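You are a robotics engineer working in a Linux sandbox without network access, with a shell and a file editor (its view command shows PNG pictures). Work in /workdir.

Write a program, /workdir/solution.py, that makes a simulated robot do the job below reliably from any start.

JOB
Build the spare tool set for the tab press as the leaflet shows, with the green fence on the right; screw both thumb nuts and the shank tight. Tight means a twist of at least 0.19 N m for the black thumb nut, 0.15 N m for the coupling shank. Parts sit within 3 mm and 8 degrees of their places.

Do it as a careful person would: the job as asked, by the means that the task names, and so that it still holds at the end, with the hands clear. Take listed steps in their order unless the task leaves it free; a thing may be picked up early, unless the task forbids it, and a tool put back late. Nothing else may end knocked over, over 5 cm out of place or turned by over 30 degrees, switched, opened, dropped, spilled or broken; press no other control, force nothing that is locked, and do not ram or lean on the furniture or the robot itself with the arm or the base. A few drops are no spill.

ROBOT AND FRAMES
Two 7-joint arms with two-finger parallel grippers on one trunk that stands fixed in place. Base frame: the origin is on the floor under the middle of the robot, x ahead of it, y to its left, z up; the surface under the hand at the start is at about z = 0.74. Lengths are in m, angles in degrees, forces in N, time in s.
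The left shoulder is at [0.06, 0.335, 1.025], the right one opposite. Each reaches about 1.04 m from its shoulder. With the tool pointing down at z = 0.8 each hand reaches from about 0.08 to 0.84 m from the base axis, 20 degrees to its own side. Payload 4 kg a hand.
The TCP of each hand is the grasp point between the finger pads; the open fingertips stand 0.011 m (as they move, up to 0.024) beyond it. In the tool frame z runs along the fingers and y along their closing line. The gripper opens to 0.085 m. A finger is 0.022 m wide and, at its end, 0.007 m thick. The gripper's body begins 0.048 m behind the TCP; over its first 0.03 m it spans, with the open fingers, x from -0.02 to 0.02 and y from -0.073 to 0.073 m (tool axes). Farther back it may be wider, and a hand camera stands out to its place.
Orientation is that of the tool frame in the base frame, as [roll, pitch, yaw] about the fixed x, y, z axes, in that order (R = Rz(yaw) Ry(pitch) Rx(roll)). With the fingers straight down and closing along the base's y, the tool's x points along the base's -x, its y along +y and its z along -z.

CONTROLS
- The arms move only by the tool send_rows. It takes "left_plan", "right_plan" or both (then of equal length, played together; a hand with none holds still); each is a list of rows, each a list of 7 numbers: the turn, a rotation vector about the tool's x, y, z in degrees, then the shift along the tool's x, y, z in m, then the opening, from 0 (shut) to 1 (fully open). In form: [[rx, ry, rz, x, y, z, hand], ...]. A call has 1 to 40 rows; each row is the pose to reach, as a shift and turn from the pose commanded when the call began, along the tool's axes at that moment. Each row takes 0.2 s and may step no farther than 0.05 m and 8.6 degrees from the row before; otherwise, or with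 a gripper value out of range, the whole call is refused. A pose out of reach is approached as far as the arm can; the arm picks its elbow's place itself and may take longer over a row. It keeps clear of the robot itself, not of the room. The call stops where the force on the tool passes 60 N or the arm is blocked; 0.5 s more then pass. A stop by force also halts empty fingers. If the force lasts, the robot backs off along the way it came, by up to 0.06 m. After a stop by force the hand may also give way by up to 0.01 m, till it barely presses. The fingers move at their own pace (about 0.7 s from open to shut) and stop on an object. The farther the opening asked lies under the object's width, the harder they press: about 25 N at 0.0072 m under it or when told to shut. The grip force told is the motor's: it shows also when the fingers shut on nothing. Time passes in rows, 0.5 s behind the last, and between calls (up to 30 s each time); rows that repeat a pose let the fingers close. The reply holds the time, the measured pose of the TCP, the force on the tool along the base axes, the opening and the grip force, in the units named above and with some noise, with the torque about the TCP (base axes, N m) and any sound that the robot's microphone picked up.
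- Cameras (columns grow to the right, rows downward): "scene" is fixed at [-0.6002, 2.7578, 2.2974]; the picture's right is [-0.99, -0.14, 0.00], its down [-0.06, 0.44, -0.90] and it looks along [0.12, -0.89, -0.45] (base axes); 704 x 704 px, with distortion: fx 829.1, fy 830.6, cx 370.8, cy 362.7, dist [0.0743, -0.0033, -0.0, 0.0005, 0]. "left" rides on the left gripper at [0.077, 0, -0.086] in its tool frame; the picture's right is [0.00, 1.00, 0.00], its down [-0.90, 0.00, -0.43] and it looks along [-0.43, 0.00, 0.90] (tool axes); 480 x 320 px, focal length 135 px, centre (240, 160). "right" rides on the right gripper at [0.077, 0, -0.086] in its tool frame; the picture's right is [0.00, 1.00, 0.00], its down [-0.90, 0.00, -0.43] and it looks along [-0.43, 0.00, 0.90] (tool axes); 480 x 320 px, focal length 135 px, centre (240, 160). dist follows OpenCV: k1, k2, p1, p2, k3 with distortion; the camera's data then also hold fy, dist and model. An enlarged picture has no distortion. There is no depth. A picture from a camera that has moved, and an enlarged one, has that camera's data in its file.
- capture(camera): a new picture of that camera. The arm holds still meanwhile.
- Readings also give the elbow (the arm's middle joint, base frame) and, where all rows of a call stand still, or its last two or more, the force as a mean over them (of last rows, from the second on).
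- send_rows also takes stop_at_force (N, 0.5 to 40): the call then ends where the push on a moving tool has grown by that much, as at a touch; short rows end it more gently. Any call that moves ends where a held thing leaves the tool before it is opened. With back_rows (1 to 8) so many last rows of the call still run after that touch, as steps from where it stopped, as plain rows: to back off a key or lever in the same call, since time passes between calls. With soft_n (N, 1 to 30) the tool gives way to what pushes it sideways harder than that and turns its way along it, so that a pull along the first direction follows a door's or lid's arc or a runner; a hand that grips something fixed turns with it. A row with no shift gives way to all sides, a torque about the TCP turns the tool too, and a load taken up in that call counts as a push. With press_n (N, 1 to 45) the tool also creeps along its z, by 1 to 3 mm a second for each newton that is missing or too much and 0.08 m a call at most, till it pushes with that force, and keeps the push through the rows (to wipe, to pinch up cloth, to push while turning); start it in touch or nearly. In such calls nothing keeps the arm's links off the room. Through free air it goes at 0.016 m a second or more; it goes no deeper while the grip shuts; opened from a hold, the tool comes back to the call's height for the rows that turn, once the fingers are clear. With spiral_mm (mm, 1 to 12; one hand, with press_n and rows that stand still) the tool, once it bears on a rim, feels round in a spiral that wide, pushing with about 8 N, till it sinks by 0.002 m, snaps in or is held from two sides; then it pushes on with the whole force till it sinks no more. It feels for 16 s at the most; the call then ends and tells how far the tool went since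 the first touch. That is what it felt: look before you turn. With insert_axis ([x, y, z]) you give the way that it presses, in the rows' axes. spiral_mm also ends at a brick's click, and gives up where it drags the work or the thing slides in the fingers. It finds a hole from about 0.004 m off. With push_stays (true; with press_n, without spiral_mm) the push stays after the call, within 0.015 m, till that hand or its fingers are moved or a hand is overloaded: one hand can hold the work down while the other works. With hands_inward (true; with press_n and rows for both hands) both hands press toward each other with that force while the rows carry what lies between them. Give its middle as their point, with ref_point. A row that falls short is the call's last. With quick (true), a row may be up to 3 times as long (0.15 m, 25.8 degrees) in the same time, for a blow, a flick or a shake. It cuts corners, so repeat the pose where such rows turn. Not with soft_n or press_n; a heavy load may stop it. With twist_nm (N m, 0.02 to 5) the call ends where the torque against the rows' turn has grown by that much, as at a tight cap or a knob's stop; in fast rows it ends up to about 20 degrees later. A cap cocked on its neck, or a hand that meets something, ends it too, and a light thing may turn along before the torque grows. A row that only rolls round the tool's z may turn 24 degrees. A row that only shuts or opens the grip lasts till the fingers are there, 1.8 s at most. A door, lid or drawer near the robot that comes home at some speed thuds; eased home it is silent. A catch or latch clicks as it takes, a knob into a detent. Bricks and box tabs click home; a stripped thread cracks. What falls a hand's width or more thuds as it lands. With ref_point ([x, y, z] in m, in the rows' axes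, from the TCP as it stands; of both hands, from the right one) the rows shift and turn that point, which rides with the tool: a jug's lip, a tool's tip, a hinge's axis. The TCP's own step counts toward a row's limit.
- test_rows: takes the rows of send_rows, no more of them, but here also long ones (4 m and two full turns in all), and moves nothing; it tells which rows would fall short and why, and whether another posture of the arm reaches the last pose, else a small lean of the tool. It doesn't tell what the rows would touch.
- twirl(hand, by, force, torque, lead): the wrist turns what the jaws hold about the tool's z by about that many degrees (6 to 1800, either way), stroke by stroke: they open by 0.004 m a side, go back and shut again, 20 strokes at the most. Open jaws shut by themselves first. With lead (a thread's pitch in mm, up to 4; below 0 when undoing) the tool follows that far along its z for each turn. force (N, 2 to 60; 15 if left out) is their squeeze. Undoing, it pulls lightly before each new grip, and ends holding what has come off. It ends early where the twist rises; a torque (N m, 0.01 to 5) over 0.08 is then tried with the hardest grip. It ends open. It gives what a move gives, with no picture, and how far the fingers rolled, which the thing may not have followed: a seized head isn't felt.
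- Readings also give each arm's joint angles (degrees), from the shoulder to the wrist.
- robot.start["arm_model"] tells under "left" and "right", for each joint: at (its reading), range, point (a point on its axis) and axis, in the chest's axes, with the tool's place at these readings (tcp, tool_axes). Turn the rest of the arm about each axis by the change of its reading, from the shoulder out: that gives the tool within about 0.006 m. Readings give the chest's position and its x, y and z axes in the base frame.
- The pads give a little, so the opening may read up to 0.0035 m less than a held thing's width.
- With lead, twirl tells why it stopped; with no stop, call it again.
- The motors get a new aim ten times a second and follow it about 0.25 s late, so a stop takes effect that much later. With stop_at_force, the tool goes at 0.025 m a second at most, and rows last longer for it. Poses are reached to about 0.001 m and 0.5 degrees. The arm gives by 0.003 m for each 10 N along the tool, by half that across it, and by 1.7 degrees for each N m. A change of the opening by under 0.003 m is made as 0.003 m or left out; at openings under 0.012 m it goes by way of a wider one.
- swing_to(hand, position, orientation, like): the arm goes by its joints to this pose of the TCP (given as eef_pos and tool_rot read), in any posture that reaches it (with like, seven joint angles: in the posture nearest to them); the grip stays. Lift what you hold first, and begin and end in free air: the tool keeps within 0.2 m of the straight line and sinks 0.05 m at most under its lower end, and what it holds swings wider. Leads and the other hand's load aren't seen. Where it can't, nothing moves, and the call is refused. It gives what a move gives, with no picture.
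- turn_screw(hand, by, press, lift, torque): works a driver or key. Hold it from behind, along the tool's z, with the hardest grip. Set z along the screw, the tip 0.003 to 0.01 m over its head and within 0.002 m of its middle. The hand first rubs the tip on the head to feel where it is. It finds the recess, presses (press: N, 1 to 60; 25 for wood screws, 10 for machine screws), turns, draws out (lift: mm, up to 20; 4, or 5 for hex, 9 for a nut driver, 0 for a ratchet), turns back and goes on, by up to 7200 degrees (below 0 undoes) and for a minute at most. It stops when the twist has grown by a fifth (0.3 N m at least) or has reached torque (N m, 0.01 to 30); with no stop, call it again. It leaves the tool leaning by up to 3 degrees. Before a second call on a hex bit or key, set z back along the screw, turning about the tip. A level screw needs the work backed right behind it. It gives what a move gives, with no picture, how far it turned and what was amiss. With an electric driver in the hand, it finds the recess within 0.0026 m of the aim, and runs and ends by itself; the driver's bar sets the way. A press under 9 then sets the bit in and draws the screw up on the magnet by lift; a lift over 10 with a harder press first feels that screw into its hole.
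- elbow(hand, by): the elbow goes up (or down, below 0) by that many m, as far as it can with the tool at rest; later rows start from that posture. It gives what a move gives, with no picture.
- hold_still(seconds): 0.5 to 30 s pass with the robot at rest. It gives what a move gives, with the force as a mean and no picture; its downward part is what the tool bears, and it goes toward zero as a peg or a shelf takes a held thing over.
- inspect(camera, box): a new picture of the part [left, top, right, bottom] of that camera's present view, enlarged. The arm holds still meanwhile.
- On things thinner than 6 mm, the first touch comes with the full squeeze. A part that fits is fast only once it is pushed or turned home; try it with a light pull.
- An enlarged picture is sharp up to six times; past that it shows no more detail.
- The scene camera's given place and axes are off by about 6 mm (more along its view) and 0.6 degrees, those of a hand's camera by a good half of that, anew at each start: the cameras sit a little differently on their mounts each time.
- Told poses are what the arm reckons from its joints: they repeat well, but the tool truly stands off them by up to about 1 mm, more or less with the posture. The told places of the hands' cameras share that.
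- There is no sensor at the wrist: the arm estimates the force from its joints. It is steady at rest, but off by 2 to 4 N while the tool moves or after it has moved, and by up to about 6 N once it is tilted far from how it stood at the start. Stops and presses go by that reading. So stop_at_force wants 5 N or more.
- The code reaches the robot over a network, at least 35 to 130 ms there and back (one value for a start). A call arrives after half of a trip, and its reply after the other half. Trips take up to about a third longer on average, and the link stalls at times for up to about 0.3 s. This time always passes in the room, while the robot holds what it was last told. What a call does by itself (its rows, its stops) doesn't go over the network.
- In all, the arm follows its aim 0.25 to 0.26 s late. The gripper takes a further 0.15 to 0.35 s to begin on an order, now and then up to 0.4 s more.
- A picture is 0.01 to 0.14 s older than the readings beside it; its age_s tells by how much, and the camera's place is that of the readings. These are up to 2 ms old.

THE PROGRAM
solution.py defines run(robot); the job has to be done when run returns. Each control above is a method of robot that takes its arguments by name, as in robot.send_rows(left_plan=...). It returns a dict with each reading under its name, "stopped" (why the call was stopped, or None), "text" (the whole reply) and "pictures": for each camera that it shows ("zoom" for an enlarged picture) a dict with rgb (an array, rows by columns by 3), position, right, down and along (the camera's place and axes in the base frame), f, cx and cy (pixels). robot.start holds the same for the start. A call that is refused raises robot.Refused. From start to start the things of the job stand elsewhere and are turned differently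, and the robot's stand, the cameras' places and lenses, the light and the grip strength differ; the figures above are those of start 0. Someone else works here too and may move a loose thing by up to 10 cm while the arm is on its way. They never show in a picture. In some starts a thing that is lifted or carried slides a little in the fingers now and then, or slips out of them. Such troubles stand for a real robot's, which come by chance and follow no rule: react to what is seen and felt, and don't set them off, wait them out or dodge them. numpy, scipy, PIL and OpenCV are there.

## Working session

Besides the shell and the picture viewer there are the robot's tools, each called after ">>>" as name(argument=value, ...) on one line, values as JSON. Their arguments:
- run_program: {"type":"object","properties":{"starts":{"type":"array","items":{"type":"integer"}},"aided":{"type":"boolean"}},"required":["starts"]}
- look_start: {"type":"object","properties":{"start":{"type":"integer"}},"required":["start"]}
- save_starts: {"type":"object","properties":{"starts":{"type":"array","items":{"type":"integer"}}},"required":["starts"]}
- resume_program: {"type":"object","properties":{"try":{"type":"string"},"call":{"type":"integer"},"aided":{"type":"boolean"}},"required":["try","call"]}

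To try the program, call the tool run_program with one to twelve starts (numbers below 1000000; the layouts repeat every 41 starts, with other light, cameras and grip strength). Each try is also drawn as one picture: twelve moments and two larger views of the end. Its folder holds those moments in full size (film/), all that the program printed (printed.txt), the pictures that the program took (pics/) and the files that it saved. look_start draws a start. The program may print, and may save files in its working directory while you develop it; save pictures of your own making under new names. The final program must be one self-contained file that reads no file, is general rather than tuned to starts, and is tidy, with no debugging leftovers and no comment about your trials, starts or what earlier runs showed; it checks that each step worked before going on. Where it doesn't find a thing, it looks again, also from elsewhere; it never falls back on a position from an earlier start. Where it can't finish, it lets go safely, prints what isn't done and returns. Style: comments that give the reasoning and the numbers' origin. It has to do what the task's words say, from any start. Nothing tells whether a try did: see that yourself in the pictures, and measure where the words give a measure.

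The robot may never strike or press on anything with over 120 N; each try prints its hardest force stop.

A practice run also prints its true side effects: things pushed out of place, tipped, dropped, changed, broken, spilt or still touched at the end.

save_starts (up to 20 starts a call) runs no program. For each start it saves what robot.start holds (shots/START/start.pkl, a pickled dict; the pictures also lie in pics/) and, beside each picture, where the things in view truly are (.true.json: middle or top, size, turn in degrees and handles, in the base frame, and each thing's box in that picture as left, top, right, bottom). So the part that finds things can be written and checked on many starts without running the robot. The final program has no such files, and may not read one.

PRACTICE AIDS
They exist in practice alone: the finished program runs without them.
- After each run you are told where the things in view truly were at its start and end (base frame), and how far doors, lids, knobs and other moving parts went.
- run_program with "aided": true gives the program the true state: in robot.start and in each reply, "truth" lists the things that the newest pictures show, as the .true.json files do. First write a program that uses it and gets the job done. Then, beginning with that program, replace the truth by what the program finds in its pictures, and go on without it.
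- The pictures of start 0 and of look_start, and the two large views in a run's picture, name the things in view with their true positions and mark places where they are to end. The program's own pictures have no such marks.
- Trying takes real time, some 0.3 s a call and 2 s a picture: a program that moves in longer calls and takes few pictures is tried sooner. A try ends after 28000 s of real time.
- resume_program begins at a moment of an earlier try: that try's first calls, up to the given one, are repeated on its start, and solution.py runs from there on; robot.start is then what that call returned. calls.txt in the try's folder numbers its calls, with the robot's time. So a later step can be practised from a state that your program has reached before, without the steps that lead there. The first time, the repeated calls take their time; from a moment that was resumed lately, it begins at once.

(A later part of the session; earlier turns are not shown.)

```bash
cd /workdir; cat src/h_job.py
```

```text
# ---------------------------------------------------------------------------------------------
# The job
# ---------------------------------------------------------------------------------------------

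PLAIN, SURE, LIKELY = 0.5, 0.4, 0.2      # merits: a part in its true pose has 0.4 to 0.9, other things up to 0.45
PITCH = {NUT: 1.0, SHANK: 1.25}                  # M6 and M8
TORQUE = 0.3                                     # N m; the task asks for 0.19 and 0.15


def around(shape, T, margin):
    """The corners of a box round the shape."""
    points = shape.points()
    return apply(T, list(itertools.product(*zip(points.min(0) - margin, points.max(0) + margin))))


class Job:
    def __init__(self, robot):
        self.arms = [Arm(robot, "left", 1), Arm(robot, "right", -1)]
        self.base = None
        self.built = []                          # the steps that are done
        self.loose = []                          # the parts that lie about
        self.clutter = None
        self.doubts = []                         # (kind, place, merit) where a close look didn't convince
        self.failures = []                       # tool poses of grasps that went wrong
        self.fumbled = {RAM}                     # kinds that may not lie as laid out
        self.ram_moved = False

    def assembly(self):
        return [(BASE.shape, self.base)] + [(step.kind.shape, self.base @ step.place) for step in self.built]

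    def things(self, *but):
        return self.assembly() + [part.thing for part in self.loose if part not in but]

    def use(self, arm):
        for other in self.arms:
            if other is not arm:
                other.park()

    # ---- Looking ----

    def survey(self):
        """Looks the bench over with both hands, and finds the base and the parts that are still needed."""
        views = []
        for arm in sorted(self.arms, key=lambda arm: arm.parked):
            self.use(arm)
            for x, y in [(x, 310) for x in (370, 500, 630, 730)] + [(x, 100) for x in (730, 630, 500, 370)]:
                # The camera is on the far side and 300 mm up; the box is what the fingers leave free.
                camera = pose((x, y * arm.side, TABLE + 300), turn(Y, -8) @ turn(Z, 180) @ DOWN)
                arm.travel(camera @ pose(-MOUNT[:3, 3]))
                views.append(arm.look(box=(120, 8, 360, 168)))
        if self.base is None:
            self.find_base(views)
        elif any(arm.base is None for arm in self.arms):
            self.find_base(views, [self.base])
        self.take_stock(views)

    def find_base(self, views, guesses=()):
        built = self.assembly()[1:] if self.built else []
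        found = [T for _, T in search(BASE, views, BASE.rests)[:3]] + list(guesses)
        found = [fit(BASE.shape, T, nearest_views(views, T), FLAT, (12, 8, 6, 4, 3, 2, 1.5, 1), built) for T in found]
        if not found:
            raise Trouble("the base isn't found")
        self.base = max(found, key=lambda result: result[1])[0]
        for arm in sorted(self.arms, key=lambda arm: arm.parked):
            self.calibrate(arm)

    def calibrate(self, arm):
        """The told mounts are a few mm off; pictures of the base from all round give the true one."""
        self.use(arm)
        arm.base = None
        away = (self.base[:3, 3] - arm.shoulder) * (1, 1, 0)
        frame = pose(self.base[:3, 3] - unit(away) * max(0, norm(away) - 600), turn(Z, heading(away)))
        views = []
        for place, lean, roll in (((-60, 0, 190), (0, 0, 0), 180), ((30, 0, 140), (0, 0, 0), 100),
                                  ((0, -30, 150), (0, -18, 0), 45), ((0, 50, 150), (-20, 0, 0), 150),
                                  ((0, -50, 150), (20, 0, 0), 220), ((0, 0, 140), (0, 0, 0), 300)):
            arm.travel(arm.raised(frame @ pose(place, turn(lean) @ turn(Z, roll) @ DOWN)))
            views.append(arm.look(apply(self.base, BASE_BOX)))
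        T, share = calibrate(BASE.shape, self.base, views, self.assembly()[1:])
        if share < SURE:
            arm.mount[:] = MOUNT
            raise Trouble("the base isn't seen well enough")
        self.base = arm.base = T

    def take_stock(self, views):
        """First takes the parts that are plainly there as laid out. The rest are then sought among those,
        in every way that they can lie."""
        needed = collections.Counter(step.kind for step in STEPS[len(self.built):])
        clutter, self.loose = clutter_map(views), []

        def take(found, least):
            for part in found:
                doubts = [m for kind, at, m in self.doubts if kind is part.kind and norm(at - part.T[:3, 3]) < 6]
                part.merit, part.doubted = min([part.merit] + doubts), bool(doubts)
            for part in sorted(found, key=lambda part: -part.merit):
                taken = any(part.holds(other) or other.holds(part) for other in self.loose)
                if needed[part.kind] and part.merit > least and not taken:
                    needed[part.kind] -= 1
                    self.loose.append(part)
            self.clutter = without(clutter, self.things())

        take([Part(kind, T, score) for kind in needed if kind not in self.fumbled
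              for score, T in search(kind, views, kind.rests[:1], self.assembly())], PLAIN)
        found = []
        for kind, count in (+needed).items():
            these = search(kind, views, kind.rests if kind in self.fumbled else kind.rests[:1], self.things())
            found += [Part(kind, T, score) for score, T in these]
            if kind is RAM or (kind in self.fumbled and sum(score > PLAIN for score, _ in these) < count):
                # Leaning poses fit more things by chance, so they count for less.
                found += [Part(kind, T, score * (1 if kind is RAM else 0.85), FREE) for _, rough in these[:count + 2]
                          for score, T in [polish(kind, rough, views, self.things())]]
        for part in found:                       # so do likenesses far from the mat, as on the leaflets
            part.merit *= 0.55 if self.clutter[cells(part.T[:3, 3])] > 70 and part.kind not in (RAM, BED, GUARD) else 1
        take(found, LIKELY)

    def see_held(self, arm, kind, guesses=()):
        """Measures how the part sits in the hand. Tells whether it is seen there."""
        if not arm.holding:
            raise Trouble(f"the {kind.name} has slipped out")
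        guesses = [arm.load[1], *guesses]
        view = arm.look(around(kind.shape, arm.pose @ guesses[0], 8))
        axes = view.tool[:3, :3]

        def best(starts, spread, reaches):
            return max((fit(kind.shape, view.tool @ G, [view], spread, reaches, (), axes) for G in starts),
                       key=lambda result: result[1])

        # One picture tells depth and tilt poorly, so the part is taken not to have slid unless that fits worse.
        T, share = best(guesses, (2, 0.6, 0.4, 0.2, 0.2, 1), (2.5, 2, 1.5, 1, 0.7, 0.5, 0.5))
        slides = [pose((0, 0, z)) @ pose(G[:3, 3], turn(Y, a) @ G[:3, :3])
                  for G in guesses for z in (0, 5) for a in (0, -12, 12)]
        slid, better = best(slides, (8, 0.8, 8, 2, 20, 2), (5, 4, 3, 2, 1.5, 1, 0.7, 0.5, 0.5))
        if better > share + 0.08:
            T, share = slid, better
        if share > 0.3:
            arm.load = kind.shape, inv(view.tool) @ T
        return share > 0.3

    def see_base(self, arm):
        """Measures the base with the same camera, in the same posture, as the part that is to go on it."""
        self.base = arm.base
        for rise in (0, 70):                     # from higher up, the held part hides less of it
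            if rise:
                arm.move(shifted(arm.aim, rise * Z))
            view = arm.look(apply(self.base, BASE_BOX))
            others = self.things()[1:] + ([(arm.load[0], arm.pose @ arm.load[1])] if arm.load else [])
            T, share = fit(BASE.shape, self.base, [view], (1, 1, 0.3, 0.05, 0.05, 1),
                           (3, 2, 1.5, 1, 0.7, 0.5, 0.5), others)
            if share > 0.35:
                self.base = arm.base = T
                return
        arm.base = None
        raise Trouble("the base isn't where it was")

    def see_placed(self, arm, step):
        """How high the step's part sits over its place, or None if it isn't seen there. Only a threaded
        part can be there and yet higher: it rests on the start of its thread."""
        self.see_base(arm)
        kind, place = step.kind, self.base @ step.place
        view = arm.look(around(kind.shape, place, 15))
        heights, spread = ((0, 3, 6), (0.2, 0.2, 3, 1, 1, 1)) if kind in PITCH else ([0], (2, 2, 0.7, 1, 1, 2))
        T, _ = max((fit(kind.shape, shifted(place, z * Z), [view], spread, (2, 1.5, 1, 0.7, 0.5), self.assembly(),
                        place[:3, :3]) for z in heights), key=lambda result: result[1])
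        off = (T - place)[:3, 3]
        # The task allows 3 mm and 8 degrees.
        there = norm(off[:2] if kind in PITCH else off) < 2.7 and angle_between(T[:3, 2], Z) < 6
        return off[2] if there and merit(kind, T, [view], self.assembly()) > LIKELY else None

    # ---- Planning ----

    def ways_to_take(self, part, *gone):
        return ways_to_take(self.arms, part, Room(self.things(part, *gone), self.clutter), self.failures)

    def plan(self, step):
        """The best way to go on with the step. The part may have to be put down first: to turn it up,
        to bring it into reach or to change hands. Or another part has to be moved out of its way."""
        set_room = Room(self.assembly(), self.clutter * 0)
        ways = {part: self.ways_to_take(part) for part in self.loose if part.kind is step.kind}
        options = []
        for these in ways.values():
            for way in [way for way in these if way.grasp.final][:12]:
                more, goal = way_to_build(way.arm, way.grasp, step, self.base, set_room)
                options.append(way._replace(cost=way.cost + more + 0.5 * way.arm.parked, goal=goal))
        if cheapest(options).cost > 7:
            options += [self.way_aside(these) for these in ways.values() if these]
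        best = cheapest(options)
        for other in self.in_the_way(best):
            aside = self.way_aside(self.ways_to_take(other))
            if aside.cost < 20:
                return aside
        if best.cost == np.inf:
            raise Trouble(f"no way is found to take the {step.kind.name}" if ways else f"no {step.kind.name} is found")
        return best

    def in_the_way(self, way):
        """The loose parts that lie on the way's part, or that leave the fingers no room at it."""
        part = way.part
        ram = [other for other in self.loose if other.kind is RAM and other is not part and not self.ram_moved]
        if part is None or (part.doubted and ram):
            return ram                           # it is large enough to hide a part
        near = [other for other in self.loose if other is not part and distance(other.T, part.T)[0] < 170]
        top = height_map([part.thing])
        found = [other for other in near if np.count_nonzero((height_map([other.thing]) > top + 3) & (top > 0)) > 12]
        return found + [other for other in near
                        if Room([other.thing], self.clutter * 0).cost(part.T @ way.grasp.tool, way.opening) >= 10]

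    def way_aside(self, ways):
        """The best of these ways to take a part, with a free place on the mat to put it on."""
        if not ways:
            return cheapest(ways)
        part, kind, options = ways[0].part, ways[0].part.kind, []
        step = next(step for step in STEPS[len(self.built):] if step.kind is kind)
        set_room, spots = Room(self.assembly(), self.clutter * 0), free_spots(kind, self.things(part), self.clutter)
        builds = [(way_to_build(arm, grasp, step, self.base, set_room)[0], arm, grasp)
                  for grasp in upright_grasps(kind) for arm in self.arms]

        @functools.lru_cache(None)
        def onward(spot, rest):
            T = spots[spot] @ kind.rests[rest]
            if uprightness(kind, T) > 1:
                return 10 + uprightness(kind, T) / 10
            return min(30, *(cost + arm.strain(T @ grasp.tool) for cost, arm, grasp in builds))

        seen = set()
        for way in ways:
            arm, settled = way.arm, way.grasp.settled
            key = arm, way.grasp.pinch.width, *np.round((part.T @ settled)[2, :3], 1) + 0
            if key in seen or way.cost > ways[0].cost + 6:
                continue
            seen.add(key)
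            holds = {(rest, *np.round((T @ pose(R=R) @ settled)[2], 1) + 0): T @ pose(R=R) @ settled
                     for rest, T in enumerate(kind.rests) for R in kind.alike}
            for (rest, *_), hold in holds.items():
                for spot in range(len(spots)) if lean_of(hold) <= STEEPEST and abs(hold[2, 1]) < 0.2 else ():
                    T = spots[spot] @ hold
                    more = max(arm.strain(T), arm.strain(backed(T, 30))) + (lean_of(T) / 40) ** 2
                    if more < np.inf:
                        more += 3 + onward(spot, rest) + spot // 2 / 10
                        options.append(way._replace(cost=way.cost + more, goal=T, aside=True))
        room, checked = Room(self.things(part), self.clutter), []
        for way in sorted(options, key=lambda way: way.cost):
            if way.cost > cheapest(checked).cost:
                break
            checked.append(way._replace(cost=way.cost + room.cost(way.goal, way.opening)))
        return cheapest(checked)

    # ---- Handling ----

    def pick(self, way):
        """Takes the part and lifts it. Returns another guess at how it may sit in the hand."""
        part, arm, grasp, kind, views = way.part, way.arm, way.grasp, way.part.kind, []
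        self.use(arm)
        arm.opening = way.opening
        arm.travel(arm.raised(backed(part.T @ grasp.tool, 30)))
        for back in (30, 0):
            # The second look, from close by, also tells whether the part still lies there.
            views.append(arm.look(around(kind.shape, part.T, 12)))
            others = self.things(part)
            T, _ = fit(kind.shape, part.T, views, part.spread, (6, 4, 3, 2, 1.5, 1, 0.7, 0.5), others)
            score = merit(kind, T, views[-1:], others)
            if score < (LIKELY if part.doubted or not back else SURE):
                self.doubts.append((kind, part.T[:3, 3], score))
                raise Trouble(f"the {kind.name} isn't seen where it was")
            part.T, goal = T, backed(T @ grasp.tool, back)
            arm.move(shifted(goal, Z * (arm.aim[2, 3] - goal[2, 3])) if back else backed(goal, 30))
            shift = (goal - arm.aim)[:3, 3]
            if arm.feel(shift, 10, () if back else [32]) < norm(shift) - 3:
                self.failures.append(T @ grasp.tool)
                arm.move(shifted(arm.aim, -unit(shift) * 25))
                raise Trouble(f"the fingers met something on their way to the {kind.name}")
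        as_it_lay = inv(arm.pose) @ part.T
        arm.grip(0)
        if not max(2, grasp.pinch.width - 4.5) < arm.width < grasp.pinch.width + 6:
            self.failures.append(arm.pose)
            width = arm.width
            self.let_go(arm, way.opening)
            raise Trouble(f"the fingers shut on {width:.0f} mm, not on the {kind.name}")
        if distance(grasp.tool, grasp.settled)[1] < 1:
            as_it_lay[1, 3] = inv(grasp.settled)[1, 3]               # the fingers centre it
        arm.load = kind.shape, as_it_lay
        self.loose.remove(part)
        arm.feel(25 * Z, 25)
        return [inv(grasp.settled)] if distance(as_it_lay, inv(grasp.settled))[1] > 1.5 else []

    def let_go(self, arm, opening):
        arm.grip(opening)
        arm.load = None
        arm.feel(-25 * arm.aim[:3, 2], 15)

    def put_down(self, way, guesses=()):
        arm, kind = way.arm, way.part.kind
        arm.travel(shifted(way.goal, 30 * Z))
        self.see_held(arm, kind, guesses)
        T = kind.nearest(way.goal @ inv(way.grasp.settled), arm.pose @ arm.load[1])
        goal = T @ inv(arm.load[1])
        arm.move(shifted(goal, 20 * Z))
        arm.feel(-26 * Z, 6, [15, 20, 25])
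        self.loose.append(Part(kind, T))
        self.ram_moved |= kind is RAM
        self.let_go(arm, way.opening)

    def build_in(self, way, step, guesses):
        """Brings the held part to its place and lets it go there."""
        arm, kind, goal = way.arm, step.kind, way.goal
        arm.travel(shifted(goal, (step.drop + 12) * Z))
        for _ in range(3):
            self.see_base(arm)
            if not self.see_held(arm, kind, guesses):
                raise Trouble(f"the {kind.name} isn't seen in the hand")
            goal = kind.nearest(self.base @ step.place, arm.pose @ arm.load[1]) @ inv(arm.load[1])
            if lean_of(goal) > 20 or arm.strain(goal) == np.inf:
                raise Trouble(f"the {kind.name} has slid too far in the hand")
            if self.lower(arm, step, goal):
                return self.let_go(arm, way.grasp.pinch.width + 3.6)
            arm.feel(Z * (goal[2, 3] + step.drop + 12 - arm.pose[2, 3]), 25)
            arm.move(shifted(goal, (step.drop + 12) * Z))
        raise Trouble(f"the {kind.name} doesn't go down")

    def lower(self, arm, step, goal):
        """Brings the held part straight down to its seat. Tells whether it got there."""
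        way = step.drop + 3
        # A threaded part goes 2 mm down its stud before the thread holds it up.
        seat = goal[2, 3] + (step.drop - 1.2 if step.kind in PITCH else 2)
        arm.move(shifted(goal, way * Z))
        arm.feel(-(way + 4) * Z, 8, [3, 7, way, way + 4])
        if arm.pose[2, 3] > seat and arm.play([arm.aim] * 2, press_n=10, spiral_mm=3):
            arm.feel((goal[2, 3] - 4 - arm.pose[2, 3]) * Z, 12, [0])
        return arm.pose[2, 3] < seat

    def finish(self, step):
        """Looks whether the step's part is at its place, and screws it tight if it has a thread."""
        set_room, grasp = Room(self.assembly(), self.clutter * 0), upright_grasps(step.kind)[0]
        ways = [Way(cost + 3 * arm.parked + distance(arm.aim, goal)[1] / 90, None, arm, grasp, OPEN, goal)
                for arm in self.arms for grasp in upright_grasps(step.kind)[:2]
                for cost, goal in [way_to_build(arm, grasp, step, self.base, set_room)] if cost < np.inf]
        arm, hold = cheapest(ways).arm, inv(self.base) @ cheapest(ways).goal
        self.use(arm)
        arm.opening = min(OPEN, grasp.pinch.width + 30)
        arm.travel(shifted(self.base @ hold, 60 * Z))
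        tight = step.kind not in PITCH
        for _ in range(8):
            height = self.see_placed(arm, step)
            if height is None or (tight and height < 2.5):
                return height is not None
            tight = self.screw(arm, step, shifted(self.base @ hold, height * Z), back_off=tight)
            arm.move(shifted(self.base @ hold, 60 * Z))
        raise Trouble(f"the {step.kind.name} doesn't come tight")

    def screw(self, arm, step, goal, back_off):
        """Turns the part on till it is tight or the call's time is up. Tells whether it is tight."""
        arm.opening = step.kind.pinches[0].width + 9
        joints, lead = arm.reply[arm.name + "_joint angles"], PITCH[step.kind]
        arm.move(shifted(goal, 20 * Z))
        if arm.feel(-20 * Z, 10) < 17:
            raise Trouble(f"the fingers met something on their way to the {step.kind.name}")
        if back_off:                             # it came tight too high up, so it is cocked on its thread
            arm.call("twirl", hand=arm.name, by=-270, lead=-lead)
        tight = "rose to the torque" in (arm.call("twirl", hand=arm.name, by=1080, torque=TORQUE, lead=lead) or "")
        if tight:                                # a last pull, since the twist is only estimated; the pads may slip
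            arm.call("twirl", hand=arm.name, by=60, torque=1.5 * TORQUE, lead=lead)
        arm.restart()
        arm.opening = max(arm.width, arm.opening)
        arm.feel(25 * Z, 15)
        arm.rise(goal[2, 3] + 90)
        arm.swing(shifted(goal, 90 * Z), joints)                     # the strokes leave the wrist wound up
        return tight

    def free_hands(self, way):
        """After a mishap: puts down what is still held."""
        if way and way.arm.holding:
            way.arm.feel(Z * max(1, (way.arm.raised(way.arm.aim) - way.arm.aim)[2, 3]), 25)
            aside = self.way_aside([way._replace(cost=0)])
            if aside.cost == np.inf:
                aside = way._replace(goal=way.part.T @ way.grasp.settled)        # back where it came from
            self.put_down(aside)
        for arm in self.arms:
            arm.load = None
            arm.park()

    def do(self, step):
        """Does one step of the leaflet. After any mishap it frees its hands and looks the bench over anew."""
        way, troubled, brought = None, self.clutter is None, False
        for _ in range(12):
            try:
                if troubled:
                    self.free_hands(way)
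                    self.survey()
                    if brought and self.finish(step):        # a part that slips out may drop into its place
                        return
                    troubled = brought = False
                way = self.plan(step)
                guesses = self.pick(way)
                if way.aside:
                    self.put_down(way, guesses)
                    troubled = way.part.kind is not step.kind                # what lay under it shows now
                    continue
                brought = True
                self.build_in(way, step, guesses)
                if self.finish(step):
                    return
                raise Trouble("it isn't seen at its place")
            except Trouble as trouble:
                print(f"{step.kind.name}: {trouble}")
                self.fumbled |= {step.kind, way.part.kind if way else RAM}
                troubled = True
        self.free_hands(way)
        raise Trouble(f"the {step.kind.name} can't be built in")


def run(robot):
    job = Job(robot)
    try:
        for step in STEPS:
            job.do(step)
            job.built.append(step)
        print("The tool set is built, and the nuts and the shank are tight.")
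    except Trouble as trouble:
        print(f"Stopped: {trouble}. Not done:", ", ".join(step.kind.name for step in STEPS[len(job.built):]))
    for arm in job.arms:
        try:
            arm.park()
        except Trouble as trouble:
            print(trouble)
```

```bash
cd /workdir; cat src/a_head.py src/d_parts.py src/e_search.py
```

```text
import collections
import functools
import itertools

import cv2
import numpy as np
from scipy.spatial.transform import Rotation

# ---------------------------------------------------------------------------------------------
# Poses: 4 x 4 matrices in mm, in the robot's base frame unless said otherwise. Angles: degrees.
# ---------------------------------------------------------------------------------------------

TABLE = 740.0                        # height of the mat, as the task gives it
X, Y, Z = np.eye(3)
DOWN = np.diag([-1.0, 1.0, -1.0])    # the tool's axes with the fingers straight down


class Trouble(Exception):
    """A step didn't work out; the text tells what was seen or felt."""


def turn(axis, angle=1.0):
    return Rotation.from_rotvec(np.multiply(axis, angle), degrees=True).as_matrix()


def turn_of(R):
    return Rotation.from_matrix(R).as_rotvec(degrees=True)


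def pose(p=(0, 0, 0), R=np.eye(3)):
    T = np.eye(4)
    T[:3, :3], T[:3, 3] = R, p
    return T


def inv(T):
    return pose(-T[:3, :3].T @ T[:3, 3], T[:3, :3].T)


def apply(T, points):
    return np.asarray(points, float) @ T[:3, :3].T + T[:3, 3]


def shifted(T, shift):
    return pose(T[:3, 3] + shift, T[:3, :3])


def norm(v):
    return np.linalg.norm(v, axis=-1)


def unit(v):
    return v / (norm(v)[..., None] + 1e-12)


def angle_between(a, b):
    return np.degrees(np.arctan2(norm(np.cross(a, b)), np.dot(a, b)))


def swing(a, b):
    """The rotation vector of the smallest turn that takes direction a to direction b."""
    return unit(np.cross(a, b)) * angle_between(a, b)


def heading(v):
    return np.degrees(np.arctan2(v[1], v[0]))


def distance(A, B):
    """How far two poses are apart: (mm, degrees)."""
    return norm(A[:3, 3] - B[:3, 3]), norm(turn_of(A[:3, :3].T @ B[:3, :3]))

# ---------------------------------------------------------------------------------------------
# The parts. Sizes were measured in close pictures; order and places are those of the leaflet.
# ---------------------------------------------------------------------------------------------

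# A colour is a hue as (red - green, blue - green) / (red + green + blue), the shares of it that occur
# and its greatest brightness (the mat's is 1). Sheen pales a hue; steel takes on some of the mat's.
MAT = ((-0.11, 0.105), (0.8, 1.4), 9)
GREY = (MAT[0], (0, 0.3), 9)
BLACK = (MAT[0], (0, 0.3), 1.1)
SMOKE = ((-0.035, -0.075), (0.5, 1.4), 1.2)
YELLOW, GREEN, ORANGE, BROWN, RED = ((hue, (0.4, 1.4), 9) for hue in (
    (0.035, -0.24), (-0.165, -0.115), (0.26, -0.16), (0.31, -0.11), (0.42, 0)))

SAME = np.eye(3)
ON_SIDE, ON_END, OVER = turn(X, 90), turn(Y, 90), turn(X, 180)
HALF_TURN = [SAME, turn(Z, 180)]
ROUND = [turn(Z, a) for a in range(0, 360, 15)]
BLOCK, TUBE = (turns + [R @ OVER for R in turns] for turns in (HALF_TURN, ROUND))

# Where the fingers can take a part: the middle between them, their closing line, the width there, and
# how far the fingertips go beyond that middle.
Pinch = collections.namedtuple("Pinch", "middle line width beyond")


class Kind:
    """A kind of part, in the frame in which it is built in.

    alike    the turns that leave it the same
    rests    how it can lie on the mat; the first is how it is laid out
    pinches  the first is the one that has room in the tool set
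    """

    def __init__(self, name, shape, tint, alike, rests, pinches):
        self.name, self.shape, self.tint, self.alike = name, shape, tint, alike
        self.rests = [pose((0, 0, TABLE - (shape.points() @ R[2]).min()), R) for R in rests]
        self.pinches = [Pinch(*pinch) for pinch in pinches]
        self.spread = FLAT                       # how unsure its pose is, given its rest
        self.seeds = [SAME] if len(alike) > 1 else HALF_TURN

    def nearest(self, T, to):
        """Pose T, turned within the part's symmetry so that it is closest to the pose `to`."""
        R = max(self.alike, key=lambda R: np.trace(to[:3, :3].T @ T[:3, :3] @ R))
        if len(self.alike) >= len(ROUND):
            R = R @ turn(Z, -heading(to[:3, :3].T @ T[:3, :3] @ R @ X))
        return T @ pose(R=R)


def bar(name, size, tint, holes, beyond, rests=(SAME, ON_SIDE), **more):
    """A plain block, taken across its width. To be turned off its side it is taken by its ends, where a
    finger that leans by 45 degrees is 1 mm off the mat both before and after."""
    length, width, height = size
    pinches = [((0, 0, 0), Y, width, beyond), ((0, 8.8 - width / 2, 8.8 - height / 2), X, length, 0)]
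    return Kind(name, block(*size, holes, **more), tint, BLOCK, rests, pinches[:1 + (length < 80)])


PINS = ((16, 0), (-16, 0))
BASE = Kind("tool base", base_shape(), GREY, [SAME], [], [])
BASE.rests = [pose((0, 0, TABLE))]
BASE_BOX = list(itertools.product((-92, 92), (-67, 67), (0, 15)))          # what a picture of it takes in
# The fingertips end 1.3 mm or more over the pocket's walls and over whatever a part is laid on.
INSULATOR = Kind("insulator", insulator_shape(), YELLOW, HALF_TURN, (SAME, ON_SIDE, turn(Y, 156)),
                 [((0, 0, 6), X, 3.7, 3.3), ((0, 0, -8), Y, 23, 4), ((0, 0, -8), X, 76.2, 4)])
ANVIL = bar("anvil", (34.8, 22.8, 15.7), GREY, (), -0.7, (SAME, ON_SIDE, ON_END))
RISER = bar("riser bar", (51.9, 19.8, 11), GREY, PINS, 4)
BED = bar("bed", (156, 58, 10), BROWN, itertools.product((58, -58), (16, -16)), 1.5, [SAME], radius=3.55)
STOP = bar("end stop", (56, 24.8, 8), BLACK, PINS, 2.6)
FENCE = bar("side fence", (56, 24.8, 8), GREEN, PINS, 2.6)
CLAMP = bar("slotted clamp", (50, 19, 7), ORANGE, [(0, 0)], 2.1, slot=16)
NUT = Kind("thumb nut", nut_shape(), BLACK, ROUND, (SAME, OVER, ON_SIDE), [((0, 0, 1.5), Y, 24.9, 5)])
SLEEVE = Kind("sleeve", tube(10, 5.4, 45), RED, TUBE, (SAME, ON_SIDE), [((0, 0, 9), Y, 20, 9)])
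RAM = Kind("ram plate", ram_shape(), GREY, [SAME], (SAME, ON_SIDE, turn(X, -90), turn(X, 150)),
           [((0, 0, 0), Y, 27.8, 7), ((42.5, -28, -2), X, 10, 9), ((-42.5, -28, -2), X, 10, 9)])   # or a bracket
SHANK = Kind("shank", shank_shape(), GREY, ROUND, (ON_SIDE, SAME, OVER), [((0, 0, 3), Y, 24.4, 8)])
# The guard is taken off its middle, so that the finger behind it misses the shank.
GUARD = Kind("guard", block(86, 3.8, 50), SMOKE, BLOCK, (SAME, ON_SIDE), [((27, 0, 16), Y, 3.8, 9)])
GUARD.rests[0][2, 3] += 4                        # it stands in a holder
RAM.spread = FREE                                # it lies on a cradle, on other parts or tipped over
RAM.seeds = [R @ turn(X, a) for R in HALF_TURN for a in (20, 0, -22, -45, -68)]
SHANK.seeds = ROUND[::2]                         # it mirrors the mat, so its outline tells little

# A step: the part, its place in the base's frame, and from how high over that place it has to come
# straight down (the pocket's walls, the pins, the posts or the brackets).
Step = collections.namedtuple("Step", "kind place drop")
ACROSS = turn(Z, 90)
STEPS = [Step(kind, pose((x, y, z), R), drop) for kind, xs, y, z, R, drop in (
    (INSULATOR, [0], 36, 26, SAME, 11),
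    (ANVIL, [-20.7, 20.7], 36, 29, SAME, 15),    # 0.7 outward: the walls have a lead-in, the fin has none
    (RISER, [-58, 58], -14, 21.5, ACROSS, 44),
    (BED, [0], -14, 32, SAME, 33),
    (STOP, [-58], -14, 41, ACROSS, 23),
    (FENCE, [58], -14, 41, ACROSS, 23),
    (CLAMP, [-58, 58], -14, 48.5, ACROSS, 15),
    (NUT, [-58, 58], -30, 59, SAME, 8),
    (SLEEVE, [-64, 64], 36, 38.5, SAME, 68),
    (RAM, [0], 36, 68, SAME, 23),
    (SHANK, [0], 36, 91, SAME, 8.5),
    (GUARD, [0], 16.7, 78, SAME, 22)) for x in xs]


# ---------------------------------------------------------------------------------------------
# Search: colour proposes places on the mat, the fit of the edges decides
# ---------------------------------------------------------------------------------------------

CELL = 1.5                                      # of the maps, in mm
BENCH = (200, -480, 900, 480)                   # the part of the table that is searched


def grid(area, cell=CELL):
    return np.stack(np.meshgrid(np.arange(area[0], area[2], cell), np.arange(area[1], area[3], cell)), -1)


def plan_view(views, xy, z, tint):
    """How much each view shows that colour at the points xy of a level plane; NaN where it can't tell."""
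    points = np.dstack([xy, np.full(xy.shape[:2], z)])
    return np.array([sample(view.likeness(tint), view.project(points), np.nan) for view in views])


def footprint(shape, R, size):
    """The shape from above as a mask of the maps' cells, about its origin."""
    mask = np.zeros((2 * size + 1, 2 * size + 1), np.uint8)
    for corners in shape.corners:
        outline = (((corners @ R.T)[:, :2] / CELL + size) * 16).astype(np.int32)
        cv2.fillConvexPoly(mask, cv2.convexHull(outline), 1, shift=4)
    return mask


def proposals(kind, rest, views, area, most):
    """Poses where the part's footprint is filled with its colour and the ground around it is not."""
    body = apply(rest, kind.shape.corners[0])[:, 2]
    xy = grid(area)
    heights = np.arange(body.max() - 1, body.min(), -14)
    seen = np.vstack([plan_view(views, xy, z, kind.tint) for z in heights])
    mean = np.nansum(seen, 0) / np.maximum(np.isfinite(seen).sum(0), 1)
    colour = (mean + np.nan_to_num(np.fmin.reduce(seen, 0))).astype(np.float32) / 2
    radius = norm(apply(rest, kind.shape.points())[:, :2]).max()
    yaws = np.linspace(0, 180, int(radius * 0.7), endpoint=False)     # the ends move 4.5 mm a step
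    scores = []
    for yaw in yaws:
        inside = footprint(kind.shape, turn(Z, yaw) @ rest[:3, :3], int(radius / CELL) + 5)
        ring = cv2.dilate(inside, np.ones((7, 7), np.uint8)) - inside
        scores.append(cv2.filter2D(colour, -1, inside / inside.sum() - ring / ring.sum()))
    best, which = np.max(scores, 0), np.argmax(scores, 0)
    peaks = np.argwhere((best == cv2.dilate(best, np.ones((9, 9), np.uint8))) & (best > 0.1))
    peaks = sorted(map(tuple, peaks), key=lambda peak: -best[peak])[:most]
    return [pose((*xy[peak], 0), turn(Z, yaws[which[peak]])) @ rest for peak in peaks]


def plainness(kind, T, views, others=()):
    """How much of what shows of the part's main body has its colour and no edge that it shouldn't have."""
    corners = kind.shape.corners[0]
    points = np.random.default_rng(0).dirichlet(np.full(len(corners), 2 / len(corners)), 400) @ corners
    for x, y, r, half_length in kind.shape.holes:
        points = points[np.hypot((abs(points[:, 0] - x) - half_length).clip(0), points[:, 1] - y) > r + 1]
    points, values = apply(T, points), [np.zeros(10)]
    for view in views:
        uv = view.project(points[view.shows(points, others)])
        edges = view.outline(kind.shape, T)[1]
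        if len(uv) and len(edges):
            apart = norm(uv[:, None] - edges).min(1)
            clear = apart > max(2, 1.2 * view.scale(T[:3, 3]))
            change = sum(contrast(sample(view.image, uv[None] + d) - sample(view.image, uv[None] - d)) for d in np.eye(2))
            allowed = (sample(view.image, uv[None]).mean(-1) + 25) * (0.18 + 1.8 / (apart + 1e-3) ** 2)   # edges blur
            colour = np.nan_to_num(sample(view.likeness(kind.tint), uv[None])) ** 0.5
            values.append((colour * np.exp(-(change / allowed) ** 2))[0, clear])
    return float(np.concatenate(values).mean())


def merit(kind, T, views, others=()):
    """How well the views bear out that the part lies at T, from 0 to 1."""
    return agreement(kind.shape, T, views, others) * plainness(kind, T, views, others) ** 0.5


def nearest_views(views, T):
    return sorted((view for view in views if view.shows(T[None, :3, 3])[0]),
                  key=lambda view: norm(view.camera[:3, 3] - T[:3, 3]))[:4]


def beside(T, things):
    return [thing for thing in things if norm(thing[1][:3, 3] - T[:3, 3]) < 160]


def search(kind, views, rests, others=()):
    """Finds parts of that kind that lie in one of the rests, apart from the other (shape, pose)s.
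    Returns (merit, pose)s, best first."""
    found = []
    for rest in rests:
        for T in proposals(kind, rest, views, BENCH, 14):
            if any(shape.holds(apply(inv(at), T[:3, 3]), 2) for shape, at in others):
                continue
            near, around = nearest_views(views, T), beside(T, others)
            seeds = [pose(T[:3, 3], turn(Z, heading(T[:3, 0])) @ R @ rest[:3, :3]) for R in kind.seeds]
            rough = [fit(kind.shape, seed, near[:3], kind.spread, (6, 4, 3, 2), around) for seed in seeds]
            T, _ = fit(kind.shape, max(rough, key=lambda r: r[1])[0], near, kind.spread, (2, 1.5, 1, 1), around)
            found.append((merit(kind, T, near, around), T))
    return sorted(found, key=lambda f: -f[0])


def polish(kind, T, views, others):
    """Tries poses round T that lean or lie higher, as those of a part that lies on something."""
    near, around, random = nearest_views(views, T), beside(T, others), np.random.default_rng(0)
    best = merit(kind, T, near, around), T
    for _ in range(3):
        seeds = [nudged(best[1] @ pose(R=R), random.normal(size=6) * (4, 4, 4, 12, 12, 4), pose(best[1][:3, 3]))
                 for R in (kind.seeds * 14)[:14]]
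        rough = [fit(kind.shape, seed, near[:3], FREE, (6, 4, 3, 2), around) for seed in seeds]
        for T, _ in sorted(rough, key=lambda r: -r[1])[:3]:
            T, _ = fit(kind.shape, T, near, FREE, (2, 1.5, 1, 1), around)
            if apply(T, kind.shape.points())[:, 2].min() > TABLE - 3.5:
                best = max(best, (merit(kind, T, near, around), T), key=lambda b: b[0])
    return best
```

```bash
cd /workdir; cat src/f_arm.py src/g_bench.py
```

```text
# ---------------------------------------------------------------------------------------------
# An arm with its hand and camera
# ---------------------------------------------------------------------------------------------

UPPER_ARM, FOREARM, HAND = 420.8, 314.3, 309.5   # from the arm model; the hand from the wrist to the TCP
STRETCH = 729                                    # shoulder to wrist, 6 mm short of a straight arm
OPEN = 85.0
CLEAR = TABLE + 125                              # things travel this high: the finished set is 107 tall
SCATTER = np.diag(np.square([0.4] * 3 + [0.15] * 3))     # of the arm's landings about the commanded pose


@functools.lru_cache(None)
def hand_points(width):
    """Points on the faces of the hand, in the tool's frame, from pictures by the other hand."""
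    tip, pad, boxes = tip_depth(width), width / 2, []
    for side in (1, -1):
        boxes += [(2.5, (-11, 11), (side * pad, side * (pad + 7)), (tip - 38, tip)),
                  (3, (-10, 10), (side * (pad + 7), side * (pad + 13)), (tip - 42, tip - 6)),
                  (5, (-15, 15), (side * pad, side * (pad + 29)), (tip - 60, tip - 42))]
    links = min(74, pad + 54)
    boxes += [(6, (-20, 20), (-links + 14, links - 14), (-100, -48)), (6, (-12, 12), (-links, links), (-95, -58)),
              (8, (-56, 38), (-38, 38), (-200, -82)), (8, (38, 100), (-22, 22), (-125, -78)),   # body, camera
              (12, (-47, 82), (-47, 47), (-330, -125))]
    points = []
    for gap, *sides in boxes:
        axes = [np.linspace(a, b, int(abs(b - a) / gap) + 2) for a, b in sides]
        box = np.stack(np.meshgrid(*axes, indexing="ij"), -1)
        inner = np.zeros(box.shape[:3], bool)
        inner[1:-1, 1:-1, 1:-1] = True
        points.append(box[~inner])
    return np.vstack(points)


class Arm:
    def __init__(self, robot, name, side):
        self.robot, self.name, self.side = robot, name, side
        start = robot.start
        joint = np.array(start["arm_model"][name]["point"][1])
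        self.shoulder = 1000 * (start["chest position"] + joint @ np.array(start["chest axes"]))
        self.focal = start["pictures"][name]["f"]
        self.mount = MOUNT.copy()
        self.reply = start
        self.aim = self.commanded = self.pose    # where it's meant to be, and the pose that rows start from
        self.doubt = SCATTER                     # the covariance of the latter, which the robot doesn't tell
        self.opening = OPEN
        self.load = None                         # the held part's shape and its pose in the tool's frame
        self.parked = False
        self.base = None                         # as this arm sees it; the arms disagree by up to 2 mm

    @property
    def pose(self):
        R = Rotation.from_euler("xyz", self.reply[self.name + "_tool_rot"], degrees=True).as_matrix()
        return pose(1000 * np.array(self.reply[self.name + "_eef_pos"]), R)

    @property
    def width(self):
        return 1000 * self.reply[self.name + "_gripper_width"]

    def wrist(self, T):
        return T[:3, 3] - HAND * T[:3, 2] - self.shoulder

    def attitude(self, T):
        """The tool's lean from straight down and its roll. The roll is counted on through the
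        range of the last joint, which ends where the camera points back at the shoulder."""
        lean, out = swing(-Z, T[:3, 2]), heading(self.wrist(T))
        roll = heading(turn(-lean) @ T[:3, :3] @ -X)
        return np.r_[lean, out + (roll - out) % 360]

    def strain(self, T):
        """How awkward the pose is with the elbow up: near 0 if it's easy, infinite if out of reach."""
        wrist = self.wrist(T)
        far, hinge = norm(wrist), unit(np.cross(Z, wrist))
        if not 290 < far <= STRETCH or T[1, 3] * self.side < -260:
            return np.inf
        bend = np.degrees(np.arccos((far ** 2 + FOREARM ** 2 - UPPER_ARM ** 2) / (2 * far * FOREARM)))
        forearm = turn(hinge, bend) @ unit(wrist)
        R = np.array([np.cross(hinge, forearm), hinge, forearm]) @ T[:3, :3]
        sign = np.copysign(1, R[0, 2])
        twist, flex = heading(sign * R[:, 2]), angle_between(forearm, T[:3, 2])
        last = heading(sign * R[2] * (1, -1, 0))
        roll = 180 + heading(wrist) - self.attitude(T)[3]
        if flex > 110 or max(abs(last), abs(roll)) > 155 or abs(last - roll) > 120:    # limits: 117 and 175
            return np.inf
        return (max(0, far - 680) / 50 + max(0, abs(last) - 110) / 45 + (twist / 60) ** 2 + max(0, 25 - flex) / 15
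                + max(0, -T[1, 3] * self.side) / 150)

    def within_reach(self, T):
        """The pose, leaning about the TCP as far as the arm needs."""
        while norm(self.wrist(T)) > STRETCH + 1 and T[2, 2] < 0:
            towards = swing(T[:3, 2], T[:3, 3] - self.shoulder)
            T = pose(T[:3, 3], turn(unit(towards), 0.25) @ T[:3, :3])
        return T

    @property
    def holding(self):
        return self.opening == 0 and self.width > 2

    def call(self, control, **arguments):
        """Gives why the call was stopped, or None."""
        self.parked = False
        try:
            self.reply = getattr(self.robot, control)(**arguments)
        except self.robot.Refused as refusal:
            raise Trouble(f"{control} was refused: {refusal}")
        return self.reply["stopped"]

    def restart(self):
        """Takes the measured pose for the commanded one, after the robot has moved by its own lights."""
        self.aim = self.commanded = self.pose
        self.doubt = 100 * SCATTER

    def carry_on(self, T):
        """Notes that the rows have led to T. An error in the turn shifts the tool more the farther it goes."""
        spread = np.eye(6)
        spread[:3, 3:] = np.radians(np.cross(np.eye(3), (T - self.commanded)[:3, 3])).T
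        self.doubt = spread @ self.doubt @ spread.T + SCATTER / 200
        self.aim = self.commanded = T

    def settle(self):
        """Learns about the commanded pose from a landing in free air (a Kalman filter's update)."""
        off = np.r_[(self.pose - self.commanded)[:3, 3], turn_of(self.pose[:3, :3] @ self.commanded[:3, :3].T)]
        if off @ np.linalg.solve(self.doubt + SCATTER, off) > 60:
            self.doubt = 100 * SCATTER
        gain = self.doubt @ np.linalg.inv(self.doubt + SCATTER)
        self.commanded = nudged(self.commanded, gain @ off, pose(self.commanded[:3, 3]))
        self.doubt = self.doubt - gain @ self.doubt

    def play(self, poses, **options):
        """Goes through the poses, one a row. Tells whether a touch that was asked for ended it."""
        while poses:
            rows, before = [], np.zeros(3)
            for T in poses[:40]:
                step = inv(self.commanded) @ T
                turned = turn_of(step[:3, :3])
                if rows and norm(turned - before) > 8.5:     # a row's limit; a new call counts from 0 again
                    break
                rows.append([*turned.tolist(), *(step[:3, 3] / 1000).tolist(), float(self.opening / OPEN)])
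                before = turned
            stopped = self.call("send_rows", **{self.name + "_plan": rows}, **options)
            if stopped and "on the row's line" in stopped:
                return True
            if stopped or "press_n" in options:
                self.restart()
                if not options or "left the tool" in (stopped or ""):
                    raise Trouble(f"the {self.name} arm was {stopped}")
                return bool(stopped)
            self.carry_on(poses[len(rows) - 1])
            poses = poses[len(rows):]
        return False

    def move(self, *goals):
        """Goes through the goals in straight lines, in free air."""
        path = [self.aim]
        for goal in goals:
            a, b = np.r_[path[-1][:3, 3], self.attitude(path[-1])], np.r_[goal[:3, 3], self.attitude(goal)]
            for q in np.linspace(a, b, int(max(norm((b - a)[:3]) / 6, norm((b - a)[3:]))) + 2)[1:]:
                path.append(self.within_reach(pose(q[:3], turn(q[3:6]) @ turn(Z, q[6]) @ DOWN)))
        rows = [self.commanded]
        for T, following in zip(path[1:], path[2:]):
            if np.any(np.greater(distance(rows[-1], following), (45, 8.2))):
                rows.append(T)
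        self.play(rows[1:] + path[-1:] * 2)
        if np.any(np.greater(distance(self.pose, self.aim), (12, 3))):
            self.restart()
            raise Trouble(f"the {self.name} arm fell short of its goal")
        self.settle()

    def raised(self, T):
        """The pose, high enough for the hand and its load to pass over everything on the bench."""
        points = hand_points(round(self.opening))
        if self.load:
            points = np.vstack([points, apply(self.load[1], self.load[0].points())])
        return shifted(T, Z * max(0, CLEAR - apply(T, points)[:, 2].min()))

    def travel(self, goal):
        """Goes up, across and down to the goal."""
        self.move(self.raised(self.aim), self.raised(goal), goal)

    def feel(self, shift, force, slow=()):
        """Goes straight on till it meets that force. Rows are short at the distances `slow`, where a touch
        is likely, since the arm stops 0.25 s late. Returns how far it went."""
        start, length, ways = self.aim, norm(shift), [0]
        while ways[-1] < length:
            ways.append(min(length, ways[-1] + (1.5 if any(-6 < ways[-1] - s < 2 for s in slow) else 5)))
        touched = self.play([shifted(start, unit(shift) * way) for way in ways[1:]], stop_at_force=force)
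        went = (self.pose - start)[:3, 3] @ unit(shift)
        if touched:
            self.carry_on(shifted(start, unit(shift) * went))
            self.doubt[:3, :3] += np.outer(unit(shift), unit(shift))
        return went

    def grip(self, opening):
        self.opening = float(np.clip(opening, 0, OPEN))
        self.play([self.aim] * 3)

    def swing(self, goal, joints):
        """Goes to the goal by its joints, into the posture nearest to those joint angles."""
        angles = Rotation.from_matrix(goal[:3, :3]).as_euler("xyz", degrees=True)
        self.call("swing_to", hand=self.name, position=(goal[:3, 3] / 1000).tolist(), orientation=angles.tolist(),
                  like=list(joints))
        self.restart()

    def rise(self, height):
        """Goes straight up to that height, whatever the state of its wrist."""
        rise = max(0, height - self.aim[2, 3])
        self.play([self.within_reach(shifted(self.aim, z * Z)) for z in np.linspace(0, rise, int(rise / 20) + 2)[1:]])

    def park(self):
        """Goes to its own side, out of the other arm's way, and into a posture with the elbow up."""
        if not self.parked:
            self.rise(TABLE + 220)               # a swing may sink by 50 mm
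            self.swing(pose((330, 520 * self.side, 1000), turn(Z, 200 * self.side) @ DOWN), (-35, 10, 0, 110, 0, 60, 0))
            self.parked = True

    def look(self, points=None, box=(0, 0, 480, 320)):
        """An enlarged picture of the points, or of that box of the camera's view."""
        if points is not None:
            q = apply(inv(self.pose @ self.mount), points)
            uv = (self.focal * q[:, :2] / np.maximum(q[:, 2:], 1) + SIZE / 2).clip(0, SIZE)
            half = SIZE / 2 * max(1 / 6, *(np.ptp(uv, axis=0) / SIZE))      # it's sharp up to six times
            middle = ((uv.min(0) + uv.max(0)) / 2).clip(half, SIZE - half)
            box = np.r_[middle - half, middle + half].clip(0, np.tile(SIZE, 2)).tolist()
        picture = self.robot.inspect(camera=self.name, box=list(box))["pictures"]["zoom"]
        return View(picture, self.pose[:3, 3], self.width, self.mount)


# ---------------------------------------------------------------------------------------------
# What is where on the bench, and how to take hold of it
# ---------------------------------------------------------------------------------------------

class Part:
    def __init__(self, kind, T, merit=1.0, spread=None):
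        self.kind, self.T, self.merit, self.spread = kind, T, merit, spread or kind.spread
        self.doubted = False                     # a close look didn't convince, but nothing better was found

    @property
    def thing(self):
        return self.kind.shape, self.T

    def holds(self, other):
        return self.kind.shape.holds(apply(inv(self.T), other.T[:3, 3]), 1)


def cells(points, cell=CELL):
    """The rows and columns of a map of the bench that lie under the points."""
    index = np.round((points[..., :2].clip(BENCH[:2], np.array(BENCH[2:]) - 2 * cell) - BENCH[:2]) / cell).astype(int)
    return index[..., 1], index[..., 0]


def grown(heights, radius):
    return cv2.dilate(heights, cv2.getStructuringElement(cv2.MORPH_ELLIPSE, (2 * radius + 1,) * 2))


def height_map(things, cell=CELL):
    """How high the (shape, pose)s stand over the mat."""
    heights = np.zeros(grid(BENCH, cell).shape[:2], np.float32)
    solids = [apply(T, corners) for shape, T in things for corners in shape.corners]
    for corners in sorted(solids, key=lambda corners: corners[:, 2].max()):
        outline = ((corners[:, :2] - BENCH[:2]) / cell * 16).astype(np.int32)
        cv2.fillConvexPoly(heights, cv2.convexHull(outline), float(corners[:, 2].max() - TABLE), shift=4)
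    return heights


def clutter_map(views):
    """How high things may stand: as high as no view sees the mat through them."""
    xy = grid(BENCH)
    heights, standing = np.zeros(xy.shape[:2], np.float32), True
    for z in range(3, 64, 10):
        standing = standing & ~(plan_view(views, xy, TABLE + z, MAT) > 0.4).any(0)
        heights[cv2.morphologyEx(standing.astype(np.uint8), cv2.MORPH_OPEN, np.ones((3, 3))) > 0] = z + 5
    # What is wide and higher still is taken to lean away as the leaflets do, at 58 degrees.
    slope = 30 + 1.6 * CELL * cv2.distanceTransform((heights > 0).astype(np.uint8), cv2.DIST_L2, 5)
    return np.where(standing, slope, np.minimum(heights, slope))


def without(heights, things):
    """The clutter apart from the known things."""
    heights = heights.copy()
    for shape, T in things:
        # Under a part that is off the mat there is its holder: in nobody's way, but no free ground either.
        near = grown(height_map([(shape, T)]), 5) > 0
        heights[near] = heights[near].clip(max=float(apply(T, shape.points())[:, 2].min() > TABLE + 2.5))
    return heights


class Room:
    """Tells how close the hand comes to the table, the known things and the clutter."""

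    def __init__(self, things, clutter):
        known = height_map(things, 1.0)
        self.tight, self.wide, self.clutter = grown(known, 1), grown(known, 5), grown(clutter, 1)

    def cost(self, T, opening):
        """0 with room to spare, 10 or more if the hand would touch something known."""
        points = apply(T, hand_points(round(opening)))
        fine, over = cells(points, 1.0), points[:, 2] - TABLE
        touching = np.count_nonzero(self.tight[fine] > over - 0.6)
        return (10 * (touching > 0) + 0.3 * np.sqrt(touching) + 0.1 * np.sqrt(np.count_nonzero(self.wide[fine] > over))
                + 0.25 * np.sqrt(np.count_nonzero(self.clutter[cells(points)] > over + 2)))


# A grasp: the pinch, the tool's pose in the part's frame, that pose once the pads have brought the part
# into line with them, and whether the part can be built in as it is then held.
Grasp = collections.namedtuple("Grasp", "pinch tool settled final")
STEEPEST = 62                                    # at more of a lean the wrist comes near the table


def lean_of(T):
    return angle_between(T[:3, 2], -Z)


def backed(T, way):
    return shifted(T, -way * T[:3, 2])


def grasps(kind, T):
    """The ways to take a part that lies at T, each with what speaks against it."""
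    found = {}
    for pinch, R, sign, tilt in itertools.product(kind.pinches, kind.alike, (1, -1), range(0, 360, 15)):
        line = sign * pinch.line
        along = turn(line, tilt) @ (X if line[2] else -Z)
        tool = pose(R=R) @ pose(pinch.middle, np.array([np.cross(line, along), line, along]).T)
        if lean_of(T @ tool) <= STEEPEST and abs((T @ tool)[2, 1]) < 0.8:
            key, final = (pinch.width, *tool.round(2).ravel() + 0), tilt == 0 and pinch is kind.pinches[0]
            if final or key not in found:
                found[key] = pinch, tool, final
    for pinch, middle, final in found.values():
        tip, half = tip_depth(pinch.width), pinch.width / 2 + 8
        # The hand may also lean across the pads: to reach farther, or to keep a finger off the table.
        for skew in (0, 6, -6, 12, -12, 18, -18, 24, -24) if abs((T @ middle)[2, 1]) < 0.1 or kind is RAM else [0]:
            tool = middle @ pose(R=turn(X, skew))
            corners = apply(T @ tool, [(x, y, pinch.beyond) for x in (-11, 11) for y in (-half, half)])
            short = max(0, TABLE + 1.2 - corners[:, 2].min()) / max(0.3, -(T @ tool)[2, 2])
            if short < max(1, pinch.beyond + 3.5) and lean_of(T @ tool) <= STEEPEST:
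                depth = tip - pinch.beyond + short
                cost = (lean_of(T @ tool) / 40) ** 2 + (3 + abs(skew) / 3 if skew else 0) + short / 8
                yield cost, Grasp(pinch, backed(tool, depth), backed(middle, depth), final)


def grips_well(kind, grasp):
    """Whether each pad bears on the part, with the rest of the hand clear of it."""
    width, tip = grasp.pinch.width, tip_depth(grasp.pinch.width)
    pad = np.array(list(itertools.product(range(-10, 11, 2), [width / 2 - 1.6], tip - np.arange(1, 20, 2))))
    bearing = min(kind.shape.holds(apply(grasp.settled, pad * (1, side, 1))).sum() for side in (1, -1))
    return bearing >= 6 and not kind.shape.holds(apply(grasp.settled, hand_points(round(width + 3)))).any()


def openings(pinch):
    return [min(OPEN, pinch.width + spare) for spare in (14, 7)]


# A way to handle a part. The goal is the tool's pose at the end: in the tool set, or `aside` on the mat.
Way = collections.namedtuple("Way", "cost part arm grasp opening goal aside", defaults=(None, False))


def cheapest(ways):
    return min(ways, key=lambda way: way.cost, default=Way(np.inf, *[None] * 4))


def ways_to_take(arms, part, room, failures):
    """The ways in which an arm can take the part, best first. Those like an earlier failure count as worse."""
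    ways = []
    for cost, grasp in grasps(part.kind, part.T):
        T = part.T @ grasp.tool
        strains = [max(arm.strain(T), arm.strain(shifted(T, 30 * Z)), arm.strain(backed(T, 30))) for arm in arms]
        if min(strains) < np.inf and grips_well(part.kind, grasp):
            crowding, opening = min((room.cost(T, o) + 0.5 * i, o) for i, o in enumerate(openings(grasp.pinch)))
            cost += crowding + 5 * sum(norm((T - F)[:3, 3]) < 12 and abs(T[:, 1] @ F[:, 1]) > 0.98
                                       and T[:, 2] @ F[:, 2] > 0.98 for F in failures)
            ways += [Way(cost + strain, part, arm, grasp, opening) for arm, strain in zip(arms, strains)
                     if strain < np.inf]
    return sorted(ways, key=lambda way: way.cost)


@functools.lru_cache(None)
def upright_grasps(kind):
    """The grasps that a part is built in with."""
    return [grasp for cost, grasp in grasps(kind, pose(1000 * Z)) if grasp.final and cost < 0.1]


def way_to_build(arm, grasp, step, base, room):
    """The cost and the tool's pose for building the part in, as the grasp holds it."""
    best = np.inf, None
    for R in step.kind.alike if grasp.final else ():
        T = base @ step.place @ pose(R=R) @ grasp.settled
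        if lean_of(T) < 5:
            cost = max(arm.strain(T), arm.strain(shifted(T, (step.drop + 10) * Z)))
            if cost < best[0]:
                # Some places are so narrow that the maps can't tell; there this only picks the best turn.
                best = min(best, (cost + room.cost(T, grasp.pinch.width + 4) / 4, T), key=lambda b: b[0])
    return best


def free_spots(kind, things, clutter):
    """A few level poses on the mat, in front of both arms, around which the part would have room."""
    taken = (height_map(things) > 0) | (clutter > 0)
    space = CELL * cv2.distanceTransform((~taken).astype(np.uint8), cv2.DIST_L2, 5)
    outline, spots = kind.shape.points() * (1, 1, 0), []
    outline = np.vstack([outline, outline * 0.5, outline * (0, 1, 0)])
    for xy in grid((290, -260, 660, 261), 20).reshape(-1, 2):
        for yaw in range(0, 180, 30):
            spot = pose((*xy, 0), turn(Z, yaw))
            spots.append((min(space[cells(apply(spot, outline))].min(), 55) - norm(xy - (450, 0)) / 20, spot))
    chosen = []
    for _, spot in sorted(spots, key=lambda s: -s[0])[:400]:
        if len(chosen) < 14 and all(np.any(np.greater(distance(spot, other), (70, 20))) for other in chosen):
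            chosen.append(spot)
    return [spot @ pose(R=R) for spot in chosen for R in HALF_TURN]


def uprightness(kind, T):
    """By how many degrees a part that lies at T has to be turned up to be built in."""
    return min(angle_between(T[:3, :3] @ R @ Z, Z) for R in kind.alike)
```

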